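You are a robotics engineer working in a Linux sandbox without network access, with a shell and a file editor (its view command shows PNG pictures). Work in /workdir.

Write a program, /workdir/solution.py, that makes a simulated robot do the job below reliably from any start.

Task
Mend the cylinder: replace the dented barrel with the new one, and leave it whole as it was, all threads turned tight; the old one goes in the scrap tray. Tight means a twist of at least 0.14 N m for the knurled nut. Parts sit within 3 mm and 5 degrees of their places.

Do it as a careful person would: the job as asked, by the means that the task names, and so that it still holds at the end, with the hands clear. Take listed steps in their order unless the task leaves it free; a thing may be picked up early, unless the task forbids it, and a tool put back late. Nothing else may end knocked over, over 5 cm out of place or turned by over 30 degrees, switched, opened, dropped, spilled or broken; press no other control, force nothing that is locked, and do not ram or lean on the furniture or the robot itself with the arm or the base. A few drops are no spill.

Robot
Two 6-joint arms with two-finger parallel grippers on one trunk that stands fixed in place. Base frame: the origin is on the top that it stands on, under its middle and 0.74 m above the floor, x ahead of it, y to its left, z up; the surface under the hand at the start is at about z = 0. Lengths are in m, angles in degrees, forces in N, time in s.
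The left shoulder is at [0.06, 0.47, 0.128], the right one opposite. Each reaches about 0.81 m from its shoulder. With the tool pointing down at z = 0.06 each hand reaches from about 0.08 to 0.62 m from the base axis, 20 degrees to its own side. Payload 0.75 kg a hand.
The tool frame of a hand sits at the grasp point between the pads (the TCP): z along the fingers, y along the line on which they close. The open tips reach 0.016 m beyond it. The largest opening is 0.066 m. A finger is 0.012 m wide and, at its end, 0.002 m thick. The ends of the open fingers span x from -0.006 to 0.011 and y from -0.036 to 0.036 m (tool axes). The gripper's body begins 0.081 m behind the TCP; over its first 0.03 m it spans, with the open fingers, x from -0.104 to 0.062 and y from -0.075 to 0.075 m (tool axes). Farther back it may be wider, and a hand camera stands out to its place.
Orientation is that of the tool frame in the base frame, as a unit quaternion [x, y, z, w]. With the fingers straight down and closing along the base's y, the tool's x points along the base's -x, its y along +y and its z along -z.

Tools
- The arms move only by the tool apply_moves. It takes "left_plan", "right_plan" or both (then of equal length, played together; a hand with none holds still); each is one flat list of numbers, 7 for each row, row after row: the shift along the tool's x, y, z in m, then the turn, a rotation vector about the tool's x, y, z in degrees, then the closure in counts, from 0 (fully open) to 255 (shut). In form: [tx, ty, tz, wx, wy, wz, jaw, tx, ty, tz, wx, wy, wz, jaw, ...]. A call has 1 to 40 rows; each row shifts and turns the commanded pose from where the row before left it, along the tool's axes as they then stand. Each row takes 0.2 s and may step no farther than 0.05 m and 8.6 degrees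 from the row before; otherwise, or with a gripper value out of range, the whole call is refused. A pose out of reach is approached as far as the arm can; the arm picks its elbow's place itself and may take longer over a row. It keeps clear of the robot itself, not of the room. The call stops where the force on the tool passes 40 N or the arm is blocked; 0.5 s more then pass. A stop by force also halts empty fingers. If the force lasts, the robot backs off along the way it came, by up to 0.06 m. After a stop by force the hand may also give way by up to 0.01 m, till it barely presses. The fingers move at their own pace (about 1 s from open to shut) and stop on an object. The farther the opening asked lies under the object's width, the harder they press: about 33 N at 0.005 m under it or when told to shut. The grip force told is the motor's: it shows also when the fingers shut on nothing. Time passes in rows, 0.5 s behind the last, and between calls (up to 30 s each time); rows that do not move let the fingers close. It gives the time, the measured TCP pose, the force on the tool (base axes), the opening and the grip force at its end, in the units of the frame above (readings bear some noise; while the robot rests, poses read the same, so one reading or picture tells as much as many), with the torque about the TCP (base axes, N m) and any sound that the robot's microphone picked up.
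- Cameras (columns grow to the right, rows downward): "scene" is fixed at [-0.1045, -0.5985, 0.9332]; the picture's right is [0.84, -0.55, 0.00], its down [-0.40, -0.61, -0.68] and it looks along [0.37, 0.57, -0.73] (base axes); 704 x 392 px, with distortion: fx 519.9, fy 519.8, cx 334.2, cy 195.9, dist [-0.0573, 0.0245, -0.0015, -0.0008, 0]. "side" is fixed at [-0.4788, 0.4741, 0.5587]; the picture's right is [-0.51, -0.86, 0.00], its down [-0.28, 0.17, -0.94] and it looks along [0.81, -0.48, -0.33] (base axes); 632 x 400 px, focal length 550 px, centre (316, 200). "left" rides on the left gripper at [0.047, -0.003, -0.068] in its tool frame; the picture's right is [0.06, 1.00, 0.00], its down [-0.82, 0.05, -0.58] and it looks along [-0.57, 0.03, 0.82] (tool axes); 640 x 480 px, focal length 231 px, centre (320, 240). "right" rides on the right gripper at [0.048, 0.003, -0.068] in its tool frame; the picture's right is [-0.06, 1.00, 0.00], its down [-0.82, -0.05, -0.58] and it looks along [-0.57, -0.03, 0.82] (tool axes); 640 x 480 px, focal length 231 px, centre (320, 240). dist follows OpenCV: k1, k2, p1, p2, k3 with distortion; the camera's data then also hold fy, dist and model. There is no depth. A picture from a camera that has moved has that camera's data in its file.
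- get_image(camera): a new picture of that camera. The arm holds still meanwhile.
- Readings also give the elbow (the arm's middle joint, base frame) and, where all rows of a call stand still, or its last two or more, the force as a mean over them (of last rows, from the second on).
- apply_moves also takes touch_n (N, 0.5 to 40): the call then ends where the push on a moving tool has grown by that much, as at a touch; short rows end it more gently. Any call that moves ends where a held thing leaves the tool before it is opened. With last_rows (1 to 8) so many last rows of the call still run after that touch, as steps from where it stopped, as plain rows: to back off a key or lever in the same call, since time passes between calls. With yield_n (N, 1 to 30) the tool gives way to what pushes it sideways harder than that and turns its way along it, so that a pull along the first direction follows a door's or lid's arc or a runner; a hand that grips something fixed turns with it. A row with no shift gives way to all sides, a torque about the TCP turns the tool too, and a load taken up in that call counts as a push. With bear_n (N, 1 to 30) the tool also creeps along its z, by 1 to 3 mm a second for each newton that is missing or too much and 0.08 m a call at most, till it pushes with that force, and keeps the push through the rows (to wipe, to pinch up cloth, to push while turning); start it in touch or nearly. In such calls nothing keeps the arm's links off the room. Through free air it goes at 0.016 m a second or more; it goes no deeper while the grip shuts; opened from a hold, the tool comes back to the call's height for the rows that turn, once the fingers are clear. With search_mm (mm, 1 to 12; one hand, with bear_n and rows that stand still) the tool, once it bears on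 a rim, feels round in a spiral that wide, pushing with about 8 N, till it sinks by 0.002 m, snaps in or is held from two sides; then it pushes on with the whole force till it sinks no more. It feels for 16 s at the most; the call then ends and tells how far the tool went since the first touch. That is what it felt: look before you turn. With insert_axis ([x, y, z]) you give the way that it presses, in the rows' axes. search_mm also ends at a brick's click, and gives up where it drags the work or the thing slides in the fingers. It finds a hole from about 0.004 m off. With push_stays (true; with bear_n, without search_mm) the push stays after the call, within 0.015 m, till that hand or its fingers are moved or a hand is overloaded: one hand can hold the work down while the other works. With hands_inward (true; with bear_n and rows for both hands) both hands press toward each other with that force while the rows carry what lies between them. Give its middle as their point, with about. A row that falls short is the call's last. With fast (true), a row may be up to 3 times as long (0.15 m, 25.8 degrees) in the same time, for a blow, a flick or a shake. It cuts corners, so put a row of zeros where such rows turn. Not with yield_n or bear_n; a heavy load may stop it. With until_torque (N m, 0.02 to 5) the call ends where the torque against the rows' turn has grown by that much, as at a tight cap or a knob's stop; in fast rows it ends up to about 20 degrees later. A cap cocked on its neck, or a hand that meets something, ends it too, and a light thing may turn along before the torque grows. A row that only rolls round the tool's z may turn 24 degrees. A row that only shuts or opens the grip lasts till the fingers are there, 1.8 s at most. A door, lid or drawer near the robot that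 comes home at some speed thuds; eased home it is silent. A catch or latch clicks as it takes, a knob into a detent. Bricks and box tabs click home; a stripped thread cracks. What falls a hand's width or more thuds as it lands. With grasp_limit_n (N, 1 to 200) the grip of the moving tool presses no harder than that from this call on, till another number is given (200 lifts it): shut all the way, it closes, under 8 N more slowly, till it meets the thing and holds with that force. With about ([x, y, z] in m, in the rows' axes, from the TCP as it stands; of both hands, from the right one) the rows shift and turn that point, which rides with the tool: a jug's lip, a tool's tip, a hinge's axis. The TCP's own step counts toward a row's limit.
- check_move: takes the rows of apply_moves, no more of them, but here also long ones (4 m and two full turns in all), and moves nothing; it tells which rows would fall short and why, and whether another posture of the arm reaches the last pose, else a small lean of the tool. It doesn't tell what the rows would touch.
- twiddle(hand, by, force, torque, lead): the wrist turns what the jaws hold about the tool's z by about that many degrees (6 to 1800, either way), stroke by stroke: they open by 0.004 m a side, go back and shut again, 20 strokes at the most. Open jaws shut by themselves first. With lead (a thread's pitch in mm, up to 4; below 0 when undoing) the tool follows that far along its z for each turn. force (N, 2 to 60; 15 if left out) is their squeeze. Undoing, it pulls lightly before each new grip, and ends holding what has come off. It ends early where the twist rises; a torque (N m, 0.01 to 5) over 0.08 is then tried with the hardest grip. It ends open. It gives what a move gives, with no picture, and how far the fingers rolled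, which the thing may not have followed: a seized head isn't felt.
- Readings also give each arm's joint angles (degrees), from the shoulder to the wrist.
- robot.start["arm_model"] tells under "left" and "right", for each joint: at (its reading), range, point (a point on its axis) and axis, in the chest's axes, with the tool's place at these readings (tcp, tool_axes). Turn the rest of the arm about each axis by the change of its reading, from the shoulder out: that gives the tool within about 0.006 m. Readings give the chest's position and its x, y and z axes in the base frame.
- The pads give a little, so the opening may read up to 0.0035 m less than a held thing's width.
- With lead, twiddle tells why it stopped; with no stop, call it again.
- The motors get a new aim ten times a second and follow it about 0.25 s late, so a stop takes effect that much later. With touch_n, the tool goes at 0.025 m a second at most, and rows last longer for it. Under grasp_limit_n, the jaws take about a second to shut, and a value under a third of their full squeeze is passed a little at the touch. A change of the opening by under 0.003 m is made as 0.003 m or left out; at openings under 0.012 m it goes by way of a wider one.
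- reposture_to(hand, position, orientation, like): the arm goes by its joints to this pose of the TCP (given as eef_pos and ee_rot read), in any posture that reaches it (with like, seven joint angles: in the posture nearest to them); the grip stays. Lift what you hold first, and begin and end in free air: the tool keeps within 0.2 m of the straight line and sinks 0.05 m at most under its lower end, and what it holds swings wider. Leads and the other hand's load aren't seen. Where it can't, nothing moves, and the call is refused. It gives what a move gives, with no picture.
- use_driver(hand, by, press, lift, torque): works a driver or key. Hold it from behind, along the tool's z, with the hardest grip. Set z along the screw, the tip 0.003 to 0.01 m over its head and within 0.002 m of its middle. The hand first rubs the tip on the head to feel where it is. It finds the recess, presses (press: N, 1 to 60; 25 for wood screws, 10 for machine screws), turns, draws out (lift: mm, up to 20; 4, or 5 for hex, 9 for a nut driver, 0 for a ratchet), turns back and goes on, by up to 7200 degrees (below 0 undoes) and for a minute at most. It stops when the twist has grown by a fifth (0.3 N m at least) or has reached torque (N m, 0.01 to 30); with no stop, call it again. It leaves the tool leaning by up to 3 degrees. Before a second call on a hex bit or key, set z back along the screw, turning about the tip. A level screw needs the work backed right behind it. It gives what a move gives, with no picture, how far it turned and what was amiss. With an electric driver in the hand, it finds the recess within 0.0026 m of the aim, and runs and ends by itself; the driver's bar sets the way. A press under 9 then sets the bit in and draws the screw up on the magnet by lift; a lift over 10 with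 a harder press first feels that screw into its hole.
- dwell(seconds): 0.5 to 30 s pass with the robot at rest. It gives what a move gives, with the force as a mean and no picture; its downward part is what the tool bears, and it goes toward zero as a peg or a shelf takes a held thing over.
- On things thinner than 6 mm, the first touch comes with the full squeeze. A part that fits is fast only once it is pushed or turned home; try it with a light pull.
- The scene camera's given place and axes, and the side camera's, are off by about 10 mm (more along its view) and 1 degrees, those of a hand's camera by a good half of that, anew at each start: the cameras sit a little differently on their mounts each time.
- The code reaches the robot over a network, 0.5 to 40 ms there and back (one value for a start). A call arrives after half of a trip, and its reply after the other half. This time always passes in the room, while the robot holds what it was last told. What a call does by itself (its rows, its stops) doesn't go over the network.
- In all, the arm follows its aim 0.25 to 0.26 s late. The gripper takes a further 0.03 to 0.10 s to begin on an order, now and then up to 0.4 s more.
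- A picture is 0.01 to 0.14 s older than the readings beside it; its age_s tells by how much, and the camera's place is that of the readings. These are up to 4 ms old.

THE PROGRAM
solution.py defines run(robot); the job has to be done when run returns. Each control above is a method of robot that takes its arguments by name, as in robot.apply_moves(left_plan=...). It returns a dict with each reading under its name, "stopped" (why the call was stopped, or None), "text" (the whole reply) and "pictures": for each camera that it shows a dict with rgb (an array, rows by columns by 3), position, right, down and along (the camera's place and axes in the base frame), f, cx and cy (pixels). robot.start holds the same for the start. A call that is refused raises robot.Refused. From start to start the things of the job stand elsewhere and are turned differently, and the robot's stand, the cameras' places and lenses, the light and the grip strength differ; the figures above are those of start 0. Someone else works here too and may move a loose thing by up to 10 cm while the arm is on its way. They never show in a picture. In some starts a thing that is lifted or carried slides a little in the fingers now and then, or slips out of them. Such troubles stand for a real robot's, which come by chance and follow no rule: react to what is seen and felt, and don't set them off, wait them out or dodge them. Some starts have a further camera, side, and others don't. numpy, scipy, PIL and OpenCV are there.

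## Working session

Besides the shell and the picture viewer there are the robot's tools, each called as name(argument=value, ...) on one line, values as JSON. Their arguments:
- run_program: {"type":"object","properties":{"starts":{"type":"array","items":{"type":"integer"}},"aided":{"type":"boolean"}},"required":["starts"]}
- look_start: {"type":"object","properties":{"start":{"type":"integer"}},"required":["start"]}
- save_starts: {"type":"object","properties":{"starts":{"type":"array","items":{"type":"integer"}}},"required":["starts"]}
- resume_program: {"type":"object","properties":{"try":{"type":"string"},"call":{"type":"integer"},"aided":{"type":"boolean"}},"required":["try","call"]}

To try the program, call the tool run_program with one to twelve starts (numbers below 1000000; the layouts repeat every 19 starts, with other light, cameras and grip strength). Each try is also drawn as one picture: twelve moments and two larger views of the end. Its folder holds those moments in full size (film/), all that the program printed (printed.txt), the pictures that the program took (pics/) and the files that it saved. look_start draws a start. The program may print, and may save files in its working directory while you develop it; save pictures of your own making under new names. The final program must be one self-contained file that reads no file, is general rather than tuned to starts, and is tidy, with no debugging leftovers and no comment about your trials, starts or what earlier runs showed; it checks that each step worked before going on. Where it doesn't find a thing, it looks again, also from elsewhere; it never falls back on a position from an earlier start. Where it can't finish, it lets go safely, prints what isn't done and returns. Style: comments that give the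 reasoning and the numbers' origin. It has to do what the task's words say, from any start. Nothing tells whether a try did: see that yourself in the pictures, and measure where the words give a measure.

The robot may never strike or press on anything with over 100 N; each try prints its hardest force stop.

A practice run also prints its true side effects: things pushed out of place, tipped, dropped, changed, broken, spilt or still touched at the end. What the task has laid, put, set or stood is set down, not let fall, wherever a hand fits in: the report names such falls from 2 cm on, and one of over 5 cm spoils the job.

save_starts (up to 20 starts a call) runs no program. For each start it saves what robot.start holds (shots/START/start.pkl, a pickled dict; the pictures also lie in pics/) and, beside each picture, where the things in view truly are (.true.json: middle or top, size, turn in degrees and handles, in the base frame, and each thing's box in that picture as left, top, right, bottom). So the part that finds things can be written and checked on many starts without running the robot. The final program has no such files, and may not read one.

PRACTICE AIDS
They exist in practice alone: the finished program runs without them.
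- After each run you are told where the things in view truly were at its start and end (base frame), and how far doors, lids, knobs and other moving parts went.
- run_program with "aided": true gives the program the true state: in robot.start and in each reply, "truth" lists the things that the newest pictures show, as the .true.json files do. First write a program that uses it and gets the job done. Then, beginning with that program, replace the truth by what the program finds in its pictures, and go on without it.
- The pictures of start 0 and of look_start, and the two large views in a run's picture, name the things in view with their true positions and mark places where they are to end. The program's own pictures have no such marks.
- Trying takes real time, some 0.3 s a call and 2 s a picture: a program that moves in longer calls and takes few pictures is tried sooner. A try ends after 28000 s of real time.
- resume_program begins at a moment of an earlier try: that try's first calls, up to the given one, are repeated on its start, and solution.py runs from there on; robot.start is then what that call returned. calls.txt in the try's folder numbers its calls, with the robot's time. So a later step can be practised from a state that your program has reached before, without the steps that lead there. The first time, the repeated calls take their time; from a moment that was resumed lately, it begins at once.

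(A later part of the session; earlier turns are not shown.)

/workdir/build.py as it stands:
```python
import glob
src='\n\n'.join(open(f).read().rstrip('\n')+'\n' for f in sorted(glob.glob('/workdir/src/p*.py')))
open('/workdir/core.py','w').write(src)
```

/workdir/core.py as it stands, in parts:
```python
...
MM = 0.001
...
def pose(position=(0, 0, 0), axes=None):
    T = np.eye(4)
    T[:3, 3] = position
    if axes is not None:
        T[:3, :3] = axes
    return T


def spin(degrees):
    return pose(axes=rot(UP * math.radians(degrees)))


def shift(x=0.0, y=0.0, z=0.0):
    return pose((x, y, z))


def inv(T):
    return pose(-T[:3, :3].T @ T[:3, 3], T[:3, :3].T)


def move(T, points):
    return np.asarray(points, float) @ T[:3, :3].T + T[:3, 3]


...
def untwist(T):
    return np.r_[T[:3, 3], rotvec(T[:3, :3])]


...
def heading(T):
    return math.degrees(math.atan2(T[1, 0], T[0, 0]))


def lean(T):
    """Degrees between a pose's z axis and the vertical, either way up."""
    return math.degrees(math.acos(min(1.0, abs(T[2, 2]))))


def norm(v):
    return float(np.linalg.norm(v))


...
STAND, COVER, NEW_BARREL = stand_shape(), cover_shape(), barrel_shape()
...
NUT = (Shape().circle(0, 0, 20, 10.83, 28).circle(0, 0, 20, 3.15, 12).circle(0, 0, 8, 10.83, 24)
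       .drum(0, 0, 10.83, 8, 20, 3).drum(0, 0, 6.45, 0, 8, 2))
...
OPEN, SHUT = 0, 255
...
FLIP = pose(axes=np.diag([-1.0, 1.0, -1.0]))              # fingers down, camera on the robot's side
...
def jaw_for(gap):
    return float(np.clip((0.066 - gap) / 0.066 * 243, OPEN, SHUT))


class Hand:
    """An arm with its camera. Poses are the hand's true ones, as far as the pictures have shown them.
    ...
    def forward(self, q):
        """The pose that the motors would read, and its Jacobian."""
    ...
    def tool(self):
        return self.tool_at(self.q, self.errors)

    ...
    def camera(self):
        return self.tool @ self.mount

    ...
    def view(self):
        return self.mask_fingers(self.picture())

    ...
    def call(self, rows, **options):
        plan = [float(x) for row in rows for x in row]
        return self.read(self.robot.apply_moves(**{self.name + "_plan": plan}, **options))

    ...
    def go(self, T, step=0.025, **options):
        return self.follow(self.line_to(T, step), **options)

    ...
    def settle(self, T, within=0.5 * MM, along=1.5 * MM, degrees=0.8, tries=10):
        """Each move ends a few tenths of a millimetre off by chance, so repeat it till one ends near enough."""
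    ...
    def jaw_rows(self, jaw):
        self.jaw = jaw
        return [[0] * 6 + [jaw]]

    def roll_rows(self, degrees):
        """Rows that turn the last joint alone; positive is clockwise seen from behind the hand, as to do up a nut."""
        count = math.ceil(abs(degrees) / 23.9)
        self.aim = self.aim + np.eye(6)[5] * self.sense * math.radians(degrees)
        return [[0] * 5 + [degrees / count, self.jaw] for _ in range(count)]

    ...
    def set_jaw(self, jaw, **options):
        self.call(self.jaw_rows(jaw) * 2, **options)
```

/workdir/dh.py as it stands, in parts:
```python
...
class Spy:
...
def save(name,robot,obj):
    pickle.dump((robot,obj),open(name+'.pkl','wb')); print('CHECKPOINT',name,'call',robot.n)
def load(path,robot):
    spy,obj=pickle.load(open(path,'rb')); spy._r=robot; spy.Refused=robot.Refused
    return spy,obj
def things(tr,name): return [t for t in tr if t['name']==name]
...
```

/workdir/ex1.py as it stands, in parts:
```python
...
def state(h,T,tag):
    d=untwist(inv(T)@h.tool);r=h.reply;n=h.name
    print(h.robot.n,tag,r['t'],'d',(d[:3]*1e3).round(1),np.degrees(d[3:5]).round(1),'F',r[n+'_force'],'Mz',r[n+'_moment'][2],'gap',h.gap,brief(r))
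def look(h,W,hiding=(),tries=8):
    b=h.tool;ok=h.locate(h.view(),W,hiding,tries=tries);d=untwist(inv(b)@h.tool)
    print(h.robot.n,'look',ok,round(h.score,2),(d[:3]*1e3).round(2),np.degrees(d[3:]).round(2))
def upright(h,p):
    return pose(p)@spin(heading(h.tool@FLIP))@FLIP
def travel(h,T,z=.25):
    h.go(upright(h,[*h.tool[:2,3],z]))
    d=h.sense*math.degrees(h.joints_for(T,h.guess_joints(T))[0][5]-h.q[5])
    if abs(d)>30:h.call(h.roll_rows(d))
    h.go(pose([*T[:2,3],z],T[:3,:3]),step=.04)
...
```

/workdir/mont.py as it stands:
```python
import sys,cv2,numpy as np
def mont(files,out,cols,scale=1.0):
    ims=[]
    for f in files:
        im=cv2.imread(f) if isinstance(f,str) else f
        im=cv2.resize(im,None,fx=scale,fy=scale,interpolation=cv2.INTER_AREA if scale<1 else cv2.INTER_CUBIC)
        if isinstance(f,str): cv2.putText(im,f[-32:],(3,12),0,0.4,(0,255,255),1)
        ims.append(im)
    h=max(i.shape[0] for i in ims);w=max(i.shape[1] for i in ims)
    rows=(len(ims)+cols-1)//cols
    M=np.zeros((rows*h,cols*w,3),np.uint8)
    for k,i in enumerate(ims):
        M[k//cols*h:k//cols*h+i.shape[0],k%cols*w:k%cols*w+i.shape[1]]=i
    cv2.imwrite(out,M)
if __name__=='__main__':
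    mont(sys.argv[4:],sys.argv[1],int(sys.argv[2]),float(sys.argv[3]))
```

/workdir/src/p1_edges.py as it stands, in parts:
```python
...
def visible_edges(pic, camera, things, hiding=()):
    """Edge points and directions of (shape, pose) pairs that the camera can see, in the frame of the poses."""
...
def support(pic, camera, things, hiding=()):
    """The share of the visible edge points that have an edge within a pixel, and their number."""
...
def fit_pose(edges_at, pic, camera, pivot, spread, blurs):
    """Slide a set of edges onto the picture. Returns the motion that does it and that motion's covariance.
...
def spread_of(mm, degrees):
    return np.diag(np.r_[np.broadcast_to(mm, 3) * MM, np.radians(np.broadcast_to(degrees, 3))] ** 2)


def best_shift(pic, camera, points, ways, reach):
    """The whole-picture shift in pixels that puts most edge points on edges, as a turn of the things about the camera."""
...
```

View /workdir/v/a.png

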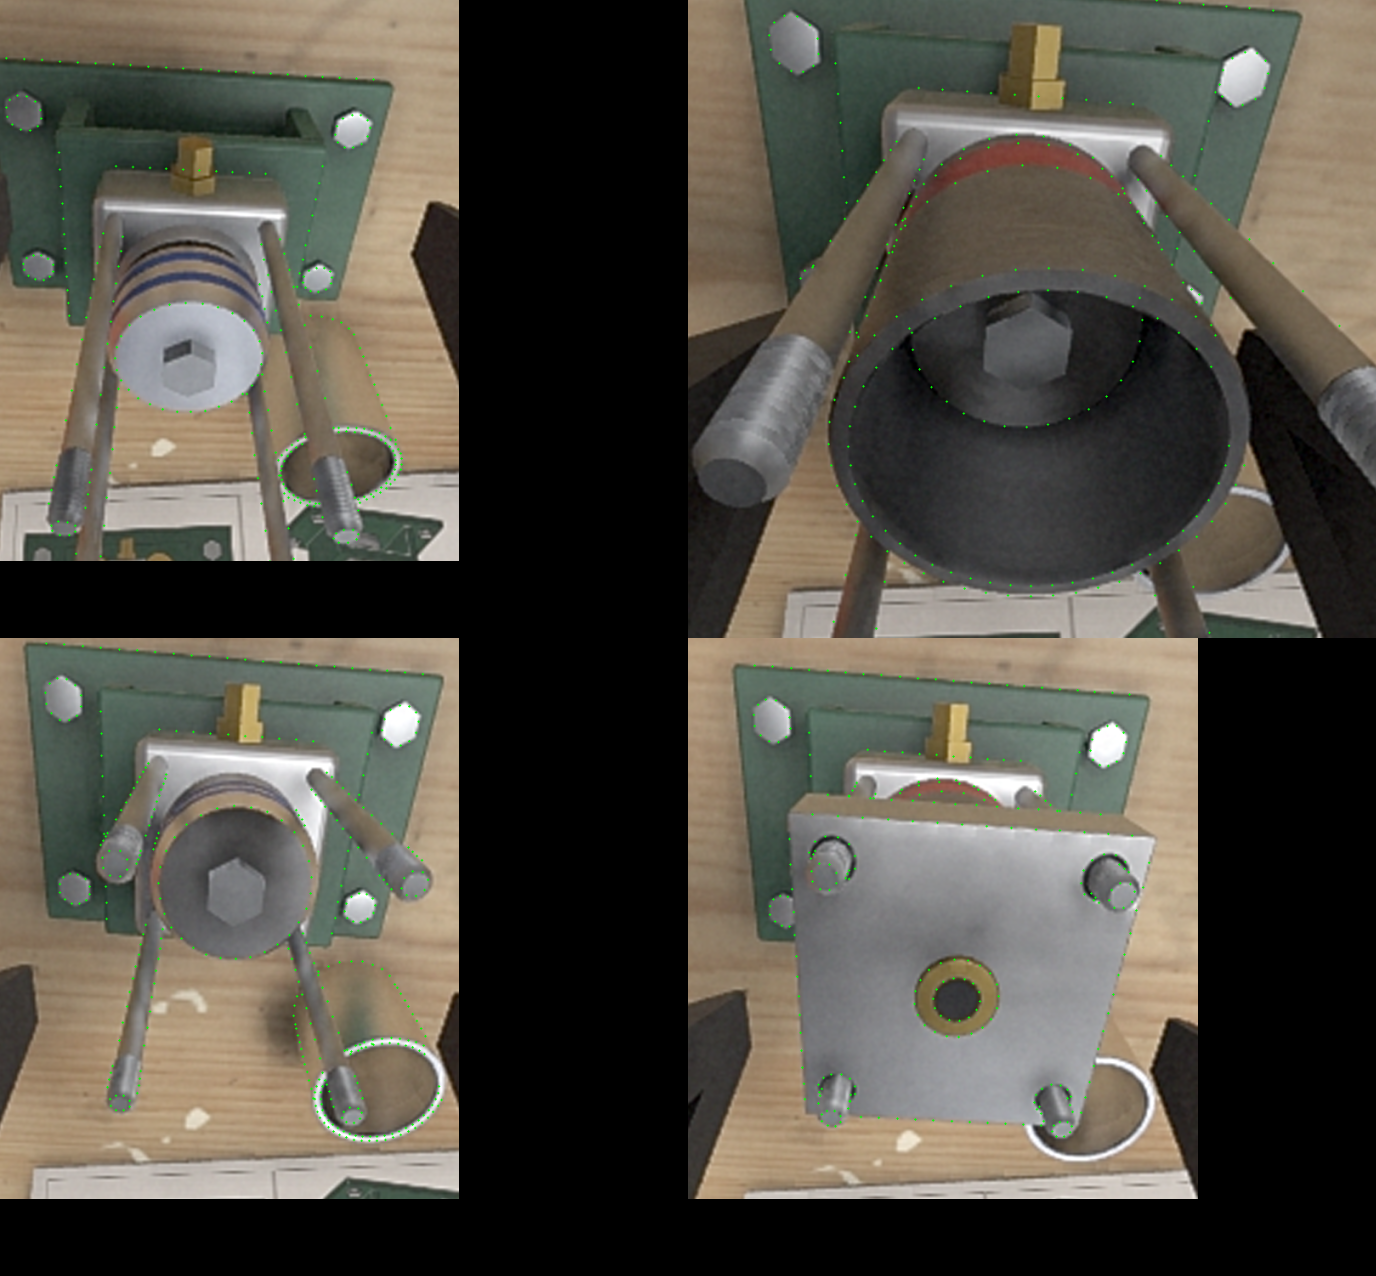

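```bash
cd /workdir
cat >> src/p1_edges.py <<'E'


def fit_thing(pic, camera, shape, T, spread, hiding=(), reach=0):
    """The pose of one thing near T (`spread` is in its own axes), and how well the picture supports it."""
    first = np.eye(4)

    def edges_at(M):
        return visible_edges(pic, camera, [(shape, M @ first @ T)], hiding)

    points, ways = edges_at(np.eye(4))
    if len(points) < 15:
        return T, 0.0
    if reach:
        # The best shift in the picture becomes a shift in the thing's own level.
        middle, level = points.mean(0), T[:3, 2]
        way = move(best_shift(pic, camera, points, ways, reach), middle) - camera[:3, 3]
        first = pose(camera[:3, 3] + way * ((middle - camera[:3, 3]) @ level) / (way @ level) - middle)
    M, _ = fit_pose(edges_at, pic, camera, first @ T, spread, [3, 2, 2, 1.5, 1.5, 1, 1, 0.8])
    return M @ first @ T, support(pic, camera, [(shape, M @ first @ T)], hiding)[0]
E
python3 build.py; cat >> ex1.py <<'E'
def fmt(T): d=untwist(T);return '%s %s'%((d[:3]*1e3).round(1),np.degrees(d[3:]).round(1))
def pick(h,shape,P,zt,width,yaw,square=False):
    h.set_jaw(jaw_for(width+.014))
    G=lambda z:shift(*P[:2,3],z)@spin(heading(P) if square else yaw)@FLIP
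    travel(h,G(0),.22)
    for dz in (.05,.025):
        h.go(G(P[2,3]+zt+dz));P,sc=fit_thing(h.view(),h.camera,shape,P,spread_of([4,4,1.5],[.5,.5,4 if square else .01]),reach=12);print('seen',round(sc,2),fmt(P))
    h.settle(G(P[2,3]+zt));P,sc=fit_thing(h.view(),h.camera,shape,P,spread_of([2,2,1],[.5,.5,2 if square else .01]));print('seen',round(sc,2),fmt(P))
    h.settle(G(P[2,3]+zt));h.set_jaw(SHUT);state(h,G(0),'grip')
    held=inv(G(P[2,3]+zt))@P if square else inv(G(P[2,3]+zt))@pose(P[:3,3])@spin(yaw)
    h.go(G(P[2,3]+zt+.03))
    return inhand(h,shape,held,square)
def inhand(h,shape,held,square=False,pic=None):
    held,sc=fit_thing(pic or h.view(),h.mount,shape,held,spread_of([2,.5,2],[.5,2,.5 if square else .01]));print('held',round(sc,2),fmt(FLIP@held));return held
def aim_at(h,shape,held,goal,W,within=.0004):
    for i in range(8):
        h.go(goal@inv(held));look(h,W,[(shape,h.tool@held)])
        d=inv(goal)@h.tool@held;print('  off',fmt(d))
        if norm(d[:2,3])<within and lean(d)<.7:break
def lower(h,held,goal,n=6):
    s=h.go(goal@inv(held),step=.004,touch_n=n);print(h.robot.n,'lowered',bool(s),fmt(inv(goal)@h.tool@held),h.reply[h.name+'_force'])
E
cat > solution.py <<'E'
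import sys; sys.path.insert(0,'/workdir')
from ex1 import *
def run(robot):
    robot,(h,C,W)=load('/workdir/runs/010_start0/bare.pkl',robot)
    def tr(name): return [(t['centre'],t['yaw'],t['tilt']) for t in things(robot.truth,name)]
    W=[(STAND,C)]
    held=pick(h,NEW_BARREL,shift(.325,.144,0),.06,.052,37)
    travel(h,C@FLIP,.245)
    held=inhand(h,NEW_BARREL,held)
    aim_at(h,NEW_BARREL,held,C@shift(z=.176),W,.001)
    lower(h,held,C@shift(z=.12));held=inhand(h,NEW_BARREL,held)
    aim_at(h,NEW_BARREL,held,C@shift(z=.109),W);print(tr('new barrel'))
    for z in (100,90,80,66):lower(h,held,C@shift(z=z*MM));h.view();print(tr('new barrel'))
    h.set_jaw(OPEN);h.go(C@shift(z=.2)@FLIP);h.view();print(tr('new barrel'))
    W.append((NEW_BARREL,C@shift(z=.07)));look(h,W)
    save('barrel',robot,(h,C,W))
    held=pick(h,COVER,shift(.141,.251,.005),.02,.06,0,True)
    travel(h,C@FLIP,.215)
    held=inhand(h,COVER,held,True)
    aim_at(h,COVER,held,C@shift(z=.174),W);print(tr('end cover'))
    for z in (165,155,147,136):lower(h,held,C@shift(z=z*MM));h.view();print(tr('end cover'))
    h.set_jaw(OPEN);h.go(C@shift(z=.2)@FLIP);h.view();print(tr('end cover'))
    W.append((COVER,C@shift(z=.14)));look(h,W)
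    save('cover',robot,(h,C,W))
    held=pick(h,NUT,shift(.211,.359,.004),.019,.022,-90)
    N=C@shift(-.023,.023,.16)
    travel(h,C@FLIP,.215)
    held=inhand(h,NUT,held)
    aim_at(h,NUT,held,N@shift(z=.013),W,.0003)
    save('nut',robot,(h,C,W,held))
    lower(h,held,N@shift(z=.002),4);h.view();print([t for t in tr('knurled nut') if t[0][2]>.1])
    save('nuton',robot,(h,C,W,held))
    h.set_jaw(jaw_for(.031));h.view();print([t for t in tr('knurled nut') if t[0][2]>.1])
    for i in range(8):
        h.call(h.roll_rows(-168-h.roll))
        h.settle(upright(h,move(N,[0,0,.025-.00093*(i+.5)])),within=.0006,along=.002)
        h.call(h.jaw_rows(SHUT)+h.roll_rows(336),until_torque=.12);state(h,N@FLIP,'stroke %.0f'%h.roll)
        h.view();print([t for t in tr('knurled nut') if t[0][2]>.1])
        save('s%d'%i,robot,(h,C,W,held))
        if h.reply['stopped']:break
        h.set_jaw(jaw_for(.031))
E
```

```text
(no output)
```

resume_program(try="010_start0", call=298, aided=true)

```text
start 0: the program ran to its end; ended at 649 s after 180 calls; force stops 1, the hardest at 40 N; side effects: cyl cover is still touched; picture: runs/011_start0/film.png
truly, at the start (base frame, m): new barrel middle [0.325, 0.144, 0.035], turned -49.0 degrees; end cover middle [0.235, 0.075, 0.149], turned -90.0 degrees; knurled nut middle [0.212, 0.098, 0.17], turned -90.0 degrees; knurled nut middle [0.258, 0.098, 0.17], turned -90.0 degrees; knurled nut middle [0.212, 0.052, 0.17], turned -90.0 degrees; knurled nut middle [0.258, 0.052, 0.17], turned -90.0 degrees; dented barrel middle [0.235, 0.075, 0.105], turned -90.0 degrees; scrap tray top [0.319, -0.163, 0.004], turned -79.0 degrees; leaflet middle [0.512, 0.198, 0.133], turned -83.0 degrees; blue parts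 tray middle [0.255, 0.395, 0.008], turned -90.0 degrees; scrap tray middle [0.319, -0.163, 0.018], turned -79.0 degrees
truly, at the end (base frame, m): new barrel middle [0.235, 0.075, 0.105], turned -84.0 degrees; end cover middle [0.213, 0.095, 0.192], turned 30.0 degrees; knurled nut middle [0.208, 0.361, 0.014], turned -107.0 degrees; knurled nut middle [0.285, 0.433, 0.014], turned -109.0 degrees; knurled nut middle [0.209, 0.432, 0.014], turned -108.0 degrees; knurled nut middle [0.287, 0.364, 0.014], turned -114.0 degrees; dented barrel middle [0.327, 0.272, 0.035], turned -90.0 degrees; scrap tray top [0.319, -0.163, 0.004], turned -79.0 degrees; leaflet middle [0.512, 0.198, 0.133], turned -83.0 degrees; scrap tray middle [0.319, -0.163, 0.018], turned -79.0 degrees; blue parts tray middle [0.247, 0.394, 0.008], turned -91.0 degrees
0.1]
[([0.233, 0.074, 0.181], -90.0, 4)]
379 lowered True [-0.4 -0.5 19.2] [-0.2 -0.1 -0. ] [-0.9, -1.1, 0.0]
[([0.233, 0.074, 0.181], -90.0, 4)]
381 lowered True [-0.5 -0.5 27.1] [-0.2 -0.1 -0.1] [-0.3, -0.7, 0.6]
[([0.233, 0.074, 0.181], -90.0, 4)]
383 lowered True [-1.   0.1 36.2] [ 0.1  0.  -0.1] [-2.3, 4.1, -2.8]
[([0.233, 0.075, 0.179], -90.0, 1)]
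[([0.233, 0.075, 0.179], -90.0, 0)]
388 look False 0.36 [-0. -0.  0.] [-0.  0. -0.]
CHECKPOINT cover call 388
seen 0.09 [208.8 366.1   3.8] [-0.2  0.1  0. ]
seen 0.09 [209.4 364.4   3.2] [-0.1  0.1 -0. ]
seen 0.08 [210.8 363.3   3.7] [-0.1  0.2 -0. ]
409 grip 551.9 d [ -2.1   4.  -25.7] [-0.7 -0.6] F [3.8, -1.5, 38.5] Mz 0.06 gap 0.056 stops so far: 4, the hardest at 49 N
held 0.08 [ -0.4   0.1 -21. ] [-0.1  1.3 -0. ]
held 0.09 [ -0.5   0.2 -21.3] [-0.1  1.9 -0. ]
417 look False 0.33 [ 0.16  0.09 -0.05] [-0.01 -0.05  0.07]
  off [0.2 0.5 0.2] [ 0.2 -0.3 -0.3]
419 look False 0.33 [ 0.26  0.41 -0.12] [-0.    0.01 -0.01]
  off [-1.2 -0.2  0.1] [-0.1 -0.  -0.1]
421 look False 0.34 [-0.11  0.27  0.02] [-0.02  0.   -0.  ]
  off [-0.2 -0.1  0. ] [-0.1 -0.  -0. ]
CHECKPOINT nut call 421
422 lowered False [ 0.  -0.3 -0.1] [ 0.1  0.1 -0. ] [-0.7, -0.4, 0.6]
[]
CHECKPOINT nuton call 423
[]
433 stroke 169 576.4 d [  0.7  -1.1 -24.6] [ 0.4 -0. ] F [-1.4, 4.8, -2.6] Mz -0.01 gap 0.056 stops so far: 4, the hardest at 49 N
[]
CHECKPOINT s0 call 434
440 stroke 169 587.3 d [ -0.2   0.3 -23.9] [-0.1 -0.4] F [-0.1, 0.5, -1.6] Mz 0.02 gap 0.056 stops so far: 4, the hardest at 49 N
[]
CHECKPOINT s1 call 441
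445 stroke 169 596.4 d [ -0.   -1.1 -23.5] [-0.  0.] F [-1.2, 3.3, -2.9] Mz 0.0 gap 0.056 stops so far: 4, the hardest at 49 N
[]
CHECKPOINT s2 call 446
452 stroke 168 607.4 d [  0.3  -0.1 -22.1] [-0.4 -0.1] F [0.2, -0.5, -1.9] Mz -0.01 gap 0.0555 stops so far: 4, the hardest at 49 N
[]
CHECKPOINT s3 call 453
456 stroke 168 615.6 d [  0.3  -0.2 -21.7] [-0.5 -0.1] F [0.2, -0.1, -1.0] Mz 0.03 gap 0.0555 stops so far: 4, the hardest at 49 N
[]
CHECKPOINT s4 call 457
460 stroke 168 623.8 d [  0.3  -0.1 -21.6] [-0.5 -0.2] F [0.7, -0.4, -0.5] Mz 0.01 gap 0.0555 stops so far: 4, the hardest at 49 N
[]
CHECKPOINT s5 call 461
469 stroke 168 636.7 d [ -0.5  -0.  -19. ] [-0.2 -0.3] F [-0.5, 0.4, -1.8] Mz 0.0 gap 0.0555 stops so far: 4, the hardest at 49 N
[]
CHECKPOINT s6 call 470
476 stroke 169 647.6 d [  0.4  -0.4 -18.7] [-0.4 -0.2] F [-0.3, 2.2, -2.6] Mz -0.01 gap 0.0555 stops so far: 4, the hardest at 49 N
[]
CHECKPOINT s7 call 477
```

```bash
cd /workdir; cat runs/011_start0/printed.txt | sed 's/stops so far: 3, the hardest at 49 N//' | head -90
```

```text
seen 0.83 [324.5 143.4  -0.4] [-0.2  0.6  0. ]
seen 0.82 [324.3 143.   -0.1] [-0.2  0.6 -0. ]
seen 0.8 [324.3 143.    0. ] [-0.3  0.5  0. ]
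314 grip 479.0 d [  0.4   0.5 -59.8] [-0.3 -0. ] F [-1.8, 2.9, 0.3] Mz 0.01 gap 0.0519 
held 0.74 [  0.5  -0.2 -59.9] [-0.1  0.7 -0. ]
held 0.86 [  1.3  -0.3 -59.9] [-0.2  0.7  0. ]
321 look True 0.84 [ 0.34 -0.3   0.04] [-0.05 -0.25  0.01]
  off [-0.  -1.1  0.5] [ 0.2 -0.3 -0.4]
323 look True 0.82 [0.23 0.22 0.12] [ 0.01 -0.04 -0.04]
  off [-1.7 -0.7  0.5] [ 0.1  0.1 -0.3]
325 look True 0.82 [ 0.01 -0.   -0.04] [ 0.03 -0.02  0.  ]
  off [-0.1 -0.   0.2] [ 0.1  0.2 -0. ]
326 lowered False [0.6 1.9 0.3] [-0.2  0.2  0.4] [0.6, -1.6, 3.1]
held 0.74 [  0.7  -0.3 -59.8] [-0.1  1.2 -0. ]
329 look True 0.81 [0.07 0.19 0.48] [-0.08 -0.18  0.05]
  off [1.4 2.3 1.6] [-0.1 -0.2  0.3]
331 look True 0.83 [ 0.02 -0.02 -0.13] [ 0.02 -0.1   0.03]
  off [-0.4  1.4  1.6] [-0.2 -0.   0.1]
333 look True 0.8 [ 0.18 -0.07 -0.14] [ 0.04 -0.05 -0.01]
  off [-0.2 -0.2  3. ] [-0.5 -0.1  0.1]
[([0.235, 0.075, 0.147], -84.0, 1)]
334 lowered False [ 0.4 -2.2  5. ] [-1.  -0.3  0. ] [0.8, -1.3, 2.1]
[([0.236, 0.074, 0.14], -84.0, 2)]
336 lowered False [-0.  -0.4  4.5] [-0.4 -0.3  0.1] [-0.4, 1.2, 0.7]
[([0.235, 0.075, 0.129], -84.0, 1)]
338 lowered False [-1.3 -0.1  2.6] [-0.4  0.  -0.2] [1.0, -1.8, 2.0]
[([0.234, 0.075, 0.117], -84.0, 0)]
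340 lowered True [-0.  -0.9  4.2] [-0.3 -0.2 -0.2] [-0.1, 0.8, -1.5]
[([0.235, 0.075, 0.105], -84.0, 0)]
[([0.235, 0.075, 0.105], -84.0, 0)]
345 look True 0.84 [0.41 0.01 0.29] [-0.06 -0.24 -0.02]
CHECKPOINT barrel call 345
seen 0.92 [141.2 251.    4.9] [-0.2  0.3 -0.8]
seen 0.92 [141.4 251.1   5. ] [-0.2  0.4 -0.9]
seen 0.94 [141.6 250.7   5. ] [-0.3  0.3 -0.9]
355 grip 512.8 d [  0.2   1.  -24.3] [-0.4  0.1] F [0.3, -0.6, 7.7] Mz 0.03 gap 0.0595 
held 0.95 [  0.    0.  -19.6] [-0.4  0.2  0.2]
held 0.44 [  1.    0.3 -23.2] [-0.  -0.3  0.5]
362 look True 0.75 [-0.24  0.08 -0.47] [ 0.05 -0.12 -0.03]
  off [ 0.8 -1.5  0.2] [-0.1 -0.1  0.2]
364 look True 0.76 [-0.02  0.04 -0.16] [0.03 0.   0.  ]
  off [ 0.8 -0.4  0.4] [0.  0.2 0.2]
366 look True 0.76 [-0.15 -0.08 -0.16] [ 0.01 -0.01  0.01]
  off [ 0.7 -0.2  0.5] [0.1 0.1 0.2]
368 look True 0.76 [-0.17  0.12 -0.2 ] [ 0.03 -0.02 -0.  ]
  off [0.9 1.2 0.6] [ 0.4  0.1 -0.1]
370 look True 0.75 [-0.24 -0.1  -0.19] [ 0.05 -0.04 -0.03]
  off [0.7 1.3 0.8] [0.4 0.1 0.1]
372 look True 0.77 [-0.2   0.25 -0.09] [ 0.02 -0.03  0.01]
  off [0.6 1.3 0.9] [0.4 0.1 0.1]
374 look True 0.76 [0.19 0.14 0.05] [ 0.04 -0.04  0.06]
  off [ 0.1 -1.1  0.6] [-0.3 -0.1 -0. ]
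376 look True 0.76 [ 0.09  0.13 -0.14] [-0.03 -0.04  0.06]
  off [-0.3 -0.6  0.6] [-0.2 -0.  -0. ]
[([0.233, 0.074, 0.181], -90.0, 4)]
377 lowered True [-0.4 -0.5  9.4] [-0.1 -0.1 -0. ] [0.2, -0.7, -0.1]
[([0.233, 0.074, 0.181], -90.0, 4)]
379 lowered True [-0.4 -0.5 19.2] [-0.2 -0.1 -0. ] [-0.9, -1.1, 0.0]
[([0.233, 0.074, 0.181], -90.0, 4)]
381 lowered True [-0.5 -0.5 27.1] [-0.2 -0.1 -0.1] [-0.3, -0.7, 0.6]
[([0.233, 0.074, 0.181], -90.0, 4)]
383 lowered True [-1.   0.1 36.2] [ 0.1  0.  -0.1] [-2.3, 4.1, -2.8]
[([0.233, 0.075, 0.179], -90.0, 1)]
[([0.233, 0.075, 0.179], -90.0, 0)]
388 look False 0.36 [-0. -0.  0.] [-0.  0. -0.]
CHECKPOINT cover call 388
seen 0.09 [208.8 366.1   3.8] [-0.2  0.1  0. ]
seen 0.09 [209.4 364.4   3.2] [-0.1  0.1 -0. ]
seen 0.08 [210.8 363.3   3.7] [-0.1  0.2 -0. ]
409 grip 551.9 d [ -2.1   4.  -25.7] [-0.7 -0.6] F [3.8, -1.5, 38.5] Mz 0.06 gap 0.056 stops so far: 4, the hardest at 49 N
held 0.08 [ -0.4   0.1 -21. ] [-0.1  1.3 -0. ]
held 0.09 [ -0.5   0.2 -21.3] [-0.1  1.9 -0. ]
417 look False 0.33 [ 0.16  0.09 -0.05] [-0.01 -0.05  0.07]
  off [0.2 0.5 0.2] [ 0.2 -0.3 -0.3]
419 look False 0.33 [ 0.26  0.41 -0.12] [-0.    0.01 -0.01]
  off [-1.2 -0.2  0.1] [-0.1 -0.  -0.1]
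421 look False 0.34 [-0.11  0.27  0.02] [-0.02  0.   -0.  ]
  off [-0.2 -0.1  0. ] [-0.1 -0.  -0. ]
CHECKPOINT nut call 421
422 lowered False [ 0.  -0.3 -0.1] [ 0.1  0.1 -0. ] [-0.7, -0.4, 0.6]
[]
CHECKPOINT nuton call 423
[]
433 stroke 169 576.4 d [  0.7  -1.1 -24.6] [ 0.4 -0. ] F [-1.4, 4.8, -2.6] Mz -0.01 gap 0.056 stops so far: 4, the hardest at 49 N
[]
CHECKPOINT s0 call 434
440 stroke 169 587.3 d [ -0.2   0.3 -23.9] [-0.1 -0.4] F [-0.1, 0.5, -1.6] Mz 0.02 gap 0.056 stops so far: 4, the hardest at 49 N
[]
CHECKPOINT s1 call 441
445 stroke 169 596.4 d [ -0.   -1.1 -23.5] [-0.  0.] F [-1.2, 3.3, -2.9] Mz 0.0 gap 0.056 stops so far: 4, the hardest at 49 N
```

```bash
cd /workdir; ls runs/011_start0/pics/*left.png | tr '\n' ' ' | sed 's#runs/011_start0/pics/##g'; echo; grep -n "" runs/011_start0/calls.txt | sed -n '352,364p'; for f in runs/011_start0/pics/*left.true.json; do python3 - "$f" <<'E'
import json,sys
d=json.load(open(sys.argv[1]))
for t in d['things']:
    if t['name']=='end cover' and 510<d['time_s']<528:print(sys.argv[1][-20:],d['time_s'],t['centre'],t['yaw'],t['tilt'])
E
done
```

```text
342_left.png 349_left.png 351_left.png 355_left.png 361_left.png 364_left.png 366_left.png 368_left.png 370_left.png 372_left.png 374_left.png 376_left.png 378_left.png 381_left.png 383_left.png 385_left.png 387_left.png 390_left.png 391_left.png 396_left.png 398_left.png 400_left.png 403_left.png 406_left.png 408_left.png 410_left.png 412_left.png 414_left.png 417_left.png 419_left.png 421_left.png 423_left.png 425_left.png 427_left.png 429_left.png 431_left.png 434_left.png 435_left.png 441_left.png 443_left.png 445_left.png 459_left.png 463_left.png 465_left.png 467_left.png 469_left.png 471_left.png 473_left.png 482_left.png 490_left.png 495_left.png 502_left.png 507_left.png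 511_left.png 520_left.png 528_left.png 
352:352 510.1 s get_image
353:353 511.3 s apply_moves
354:354 511.3 s get_image
355:355 512.8 s apply_moves
356:356 513.9 s apply_moves
357:357 514.0 s get_image
358:358 516.1 s apply_moves
359:359 517.8 s apply_moves
360:360 517.8 s get_image
361:361 518.8 s apply_moves
362:362 518.8 s get_image
363:363 519.8 s apply_moves
364:364 519.8 s get_imageTraceback (most recent call last):
  File "<stdin>", line 2, in <module>
FileNotFoundError: [Errno 2] No such file or directory: 'runs/011_start0/pics/*left.true.json'
```

```bash
cd /workdir; python3 - <<'E'
import cv2,numpy as np
from mont import mont
def im(n):
    a=((cv2.imread(f'runs/011_start0/pics/{n}_left.png')/255.)**.8*255).astype(np.uint8)[20:340,110:530].copy();cv2.putText(a,str(n),(3,12),0,.5,(0,255,255),1);return a
mont([im(i) for i in (403,406,408,410,412,414,427,429,434)],'v/a.png',3,1.0)
E
```

```text
(no output)
```

View /workdir/v/a.png

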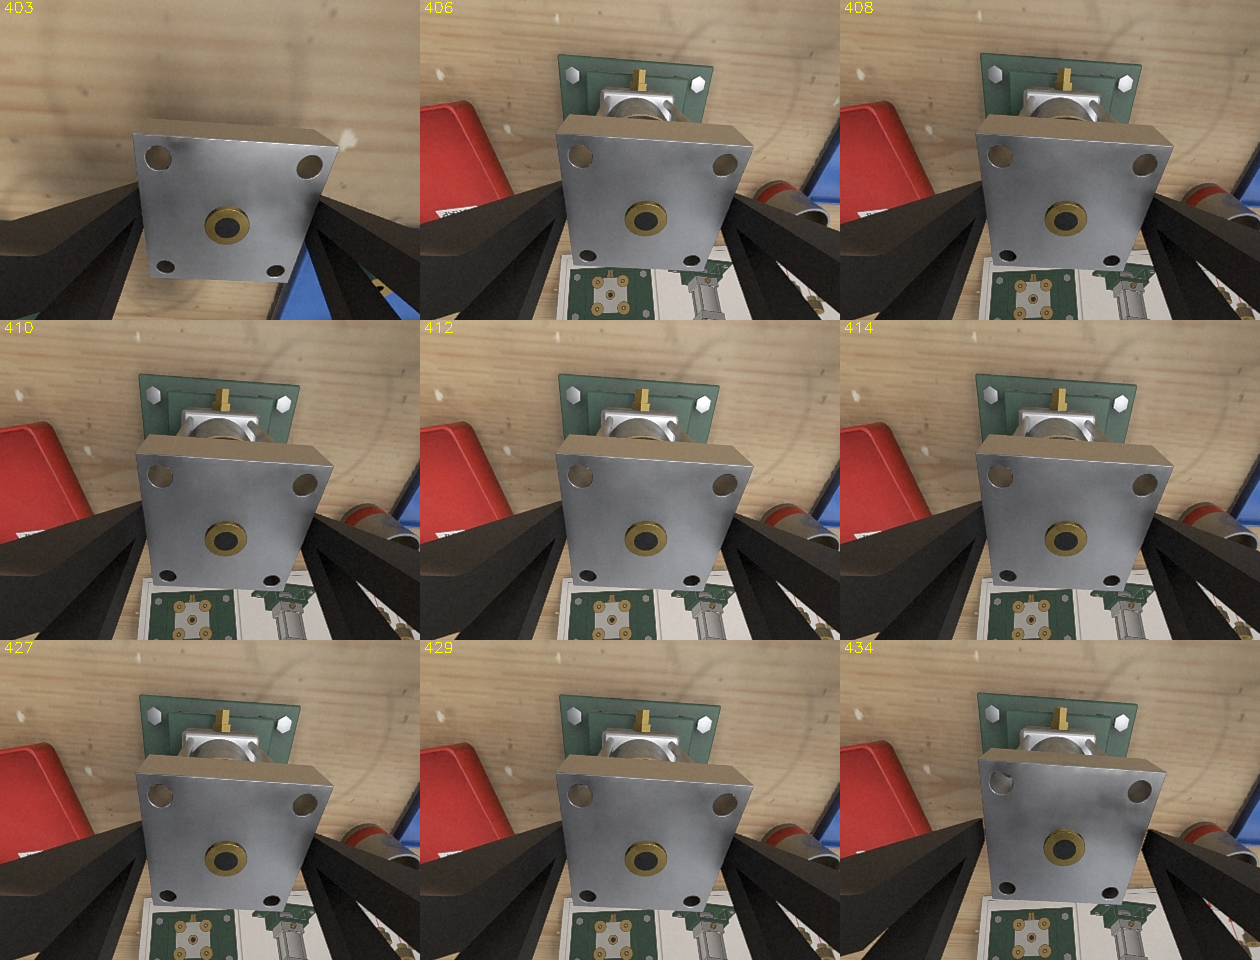

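```bash
cd /workdir
cat > solution.py <<'E'
import sys; sys.path.insert(0,'/workdir')
from dh import *
def run(robot):
    t0=time.time()
    robot=Spy(robot)
    t=things(robot.truth,'end cover')[0]
    n='left' if t['centre'][1]>0 else 'right'
    o=Hand(robot,'right' if n=='left' else 'left');o.go(shift(.3,-.47 if n=='left' else .47,.33)@FLIP)
    h=Hand(robot,n)
    h.go(shift(t['centre'][0],t['centre'][1],.24)@FLIP)
    rng=np.random.default_rng(1);D=[];base=h.aim.copy();sc=np.radians([.25,1.2,.5,.3,.3,.25])
    for i in range(110):
        mode=i//22
        if mode==3: new=h.aim+np.eye(6)[4]*rng.normal()*.004
        else: new=base+.6*(h.aim-base)+rng.normal(size=6)*sc*(1.5 if mode==0 else .8)
        d=untwist(inv(h.forward(h.aim)[0])@h.forward(new)[0]);h.aim=new
        k=4 if mode==4 else 1
        h.call([[*d[:3]/k,*np.degrees(d[3:])/k,0]]*k+[[0]*7]*(4 if mode==2 else 1))
        D.append((mode,h.aim.copy(),h.q.copy()))
    pickle.dump(D,open('D.pkl','wb'));print(t0,time.time())
E
```

```text
(no output)
```

run_program(starts=[2,4,20], aided=true)

```text
start 2: the program ran to its end; ended at 134 s after 112 calls; force stops 0; side effects: none; picture: runs/012_start2/film.png
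truly, at the start (base frame, m): new barrel middle [0.234, 0.165, 0.035], turned 92.0 degrees; end cover middle [0.235, 0.025, 0.149], turned -90.0 degrees; knurled nut middle [0.212, 0.048, 0.17], turned -90.0 degrees; knurled nut middle [0.258, 0.048, 0.17], turned -90.0 degrees; knurled nut middle [0.212, 0.002, 0.17], turned -90.0 degrees; knurled nut middle [0.258, 0.002, 0.17], turned -90.0 degrees; dented barrel middle [0.235, 0.025, 0.105], turned -90.0 degrees; scrap tray top [0.236, -0.212, 0.004], turned -100.0 degrees; scrap tray middle [0.236, -0.212, 0.018], turned -100.0 degrees; leaflet middle [0.577, 0.093, 0.133], turned -74.0 degrees; blue parts tray middle [0.255, 0.345, 0.008], turned -90.0 degrees
truly, at the end (base frame, m): new barrel middle [0.234, 0.165, 0.035], turned 92.0 degrees; end cover middle [0.235, 0.025, 0.149], turned -90.0 degrees; knurled nut middle [0.212, 0.048, 0.17], turned -90.0 degrees; knurled nut middle [0.258, 0.048, 0.17], turned -90.0 degrees; knurled nut middle [0.212, 0.002, 0.17], turned -90.0 degrees; knurled nut middle [0.258, 0.002, 0.17], turned -90.0 degrees; dented barrel middle [0.235, 0.025, 0.105], turned -90.0 degrees; scrap tray top [0.236, -0.212, 0.004], turned -100.0 degrees; scrap tray middle [0.236, -0.212, 0.018], turned -100.0 degrees; leaflet middle [0.577, 0.093, 0.133], turned -74.0 degrees; blue parts tray middle [0.255, 0.345, 0.008], turned -90.0 degrees
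1798282923.4330451 1798283006.4525886

start 4: the program ran to its end; ended at 138 s after 112 calls; force stops 0; side effects: none; picture: runs/012_start4/film.png
truly, at the start (base frame, m): new barrel middle [0.29, 0.124, 0.035], turned -133.0 degrees; end cover middle [0.185, -0.025, 0.149], turned -90.0 degrees; knurled nut middle [0.162, -0.002, 0.17], turned -90.0 degrees; knurled nut middle [0.208, -0.002, 0.17], turned -90.0 degrees; knurled nut middle [0.162, -0.048, 0.17], turned -90.0 degrees; knurled nut middle [0.208, -0.048, 0.17], turned -90.0 degrees; dented barrel middle [0.185, -0.025, 0.105], turned -90.0 degrees; scrap tray top [0.089, -0.203, 0.004], turned -96.0 degrees; leaflet middle [0.484, -0.139, 0.133], turned -88.0 degrees; scrap tray middle [0.089, -0.203, 0.018], turned -96.0 degrees; blue parts tray middle [0.205, 0.295, 0.008], turned -90.0 degrees
truly, at the end (base frame, m): new barrel middle [0.29, 0.124, 0.035], turned -133.0 degrees; end cover middle [0.185, -0.025, 0.149], turned -90.0 degrees; knurled nut middle [0.162, -0.002, 0.17], turned -90.0 degrees; knurled nut middle [0.208, -0.002, 0.17], turned -90.0 degrees; knurled nut middle [0.162, -0.048, 0.17], turned -90.0 degrees; knurled nut middle [0.208, -0.048, 0.17], turned -90.0 degrees; dented barrel middle [0.185, -0.025, 0.105], turned -90.0 degrees; scrap tray top [0.089, -0.203, 0.004], turned -96.0 degrees; scrap tray middle [0.089, -0.203, 0.018], turned -96.0 degrees; leaflet middle [0.484, -0.139, 0.133], turned -88.0 degrees; blue parts tray middle [0.205, 0.295, 0.008], turned -90.0 degrees
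1798282922.623398 1798283011.3121867

start 20: the program ran to its end; ended at 133 s after 112 calls; force stops 0; side effects: none; picture: runs/012_start20/film.png
truly, at the start (base frame, m): new barrel middle [0.35, 0.018, 0.035], turned 38.0 degrees; end cover middle [0.235, 0.125, 0.149], turned -90.0 degrees; knurled nut middle [0.212, 0.148, 0.17], turned -90.0 degrees; knurled nut middle [0.258, 0.148, 0.17], turned -90.0 degrees; knurled nut middle [0.212, 0.102, 0.17], turned -90.0 degrees; knurled nut middle [0.258, 0.102, 0.17], turned -90.0 degrees; dented barrel middle [0.235, 0.125, 0.105], turned -90.0 degrees; scrap tray top [0.182, -0.144, 0.004], turned -91.0 degrees; leaflet middle [0.578, 0.113, 0.133], turned -74.0 degrees; blue parts tray middle [0.255, 0.445, 0.008], turned -90.0 degrees
truly, at the end (base frame, m): new barrel middle [0.35, 0.018, 0.035], turned 38.0 degrees; end cover middle [0.235, 0.125, 0.149], turned -90.0 degrees; knurled nut middle [0.212, 0.148, 0.17], turned -90.0 degrees; knurled nut middle [0.258, 0.148, 0.17], turned -90.0 degrees; knurled nut middle [0.212, 0.102, 0.17], turned -90.0 degrees; knurled nut middle [0.258, 0.102, 0.17], turned -90.0 degrees; dented barrel middle [0.235, 0.125, 0.105], turned -90.0 degrees; scrap tray top [0.182, -0.144, 0.004], turned -91.0 degrees; scrap tray middle [0.182, -0.144, 0.018], turned -91.0 degrees; leaflet middle [0.578, 0.113, 0.133], turned -74.0 degrees; blue parts tray middle [0.255, 0.445, 0.008], turned -90.0 degrees
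1798282924.2650537 1798283006.0336373
```

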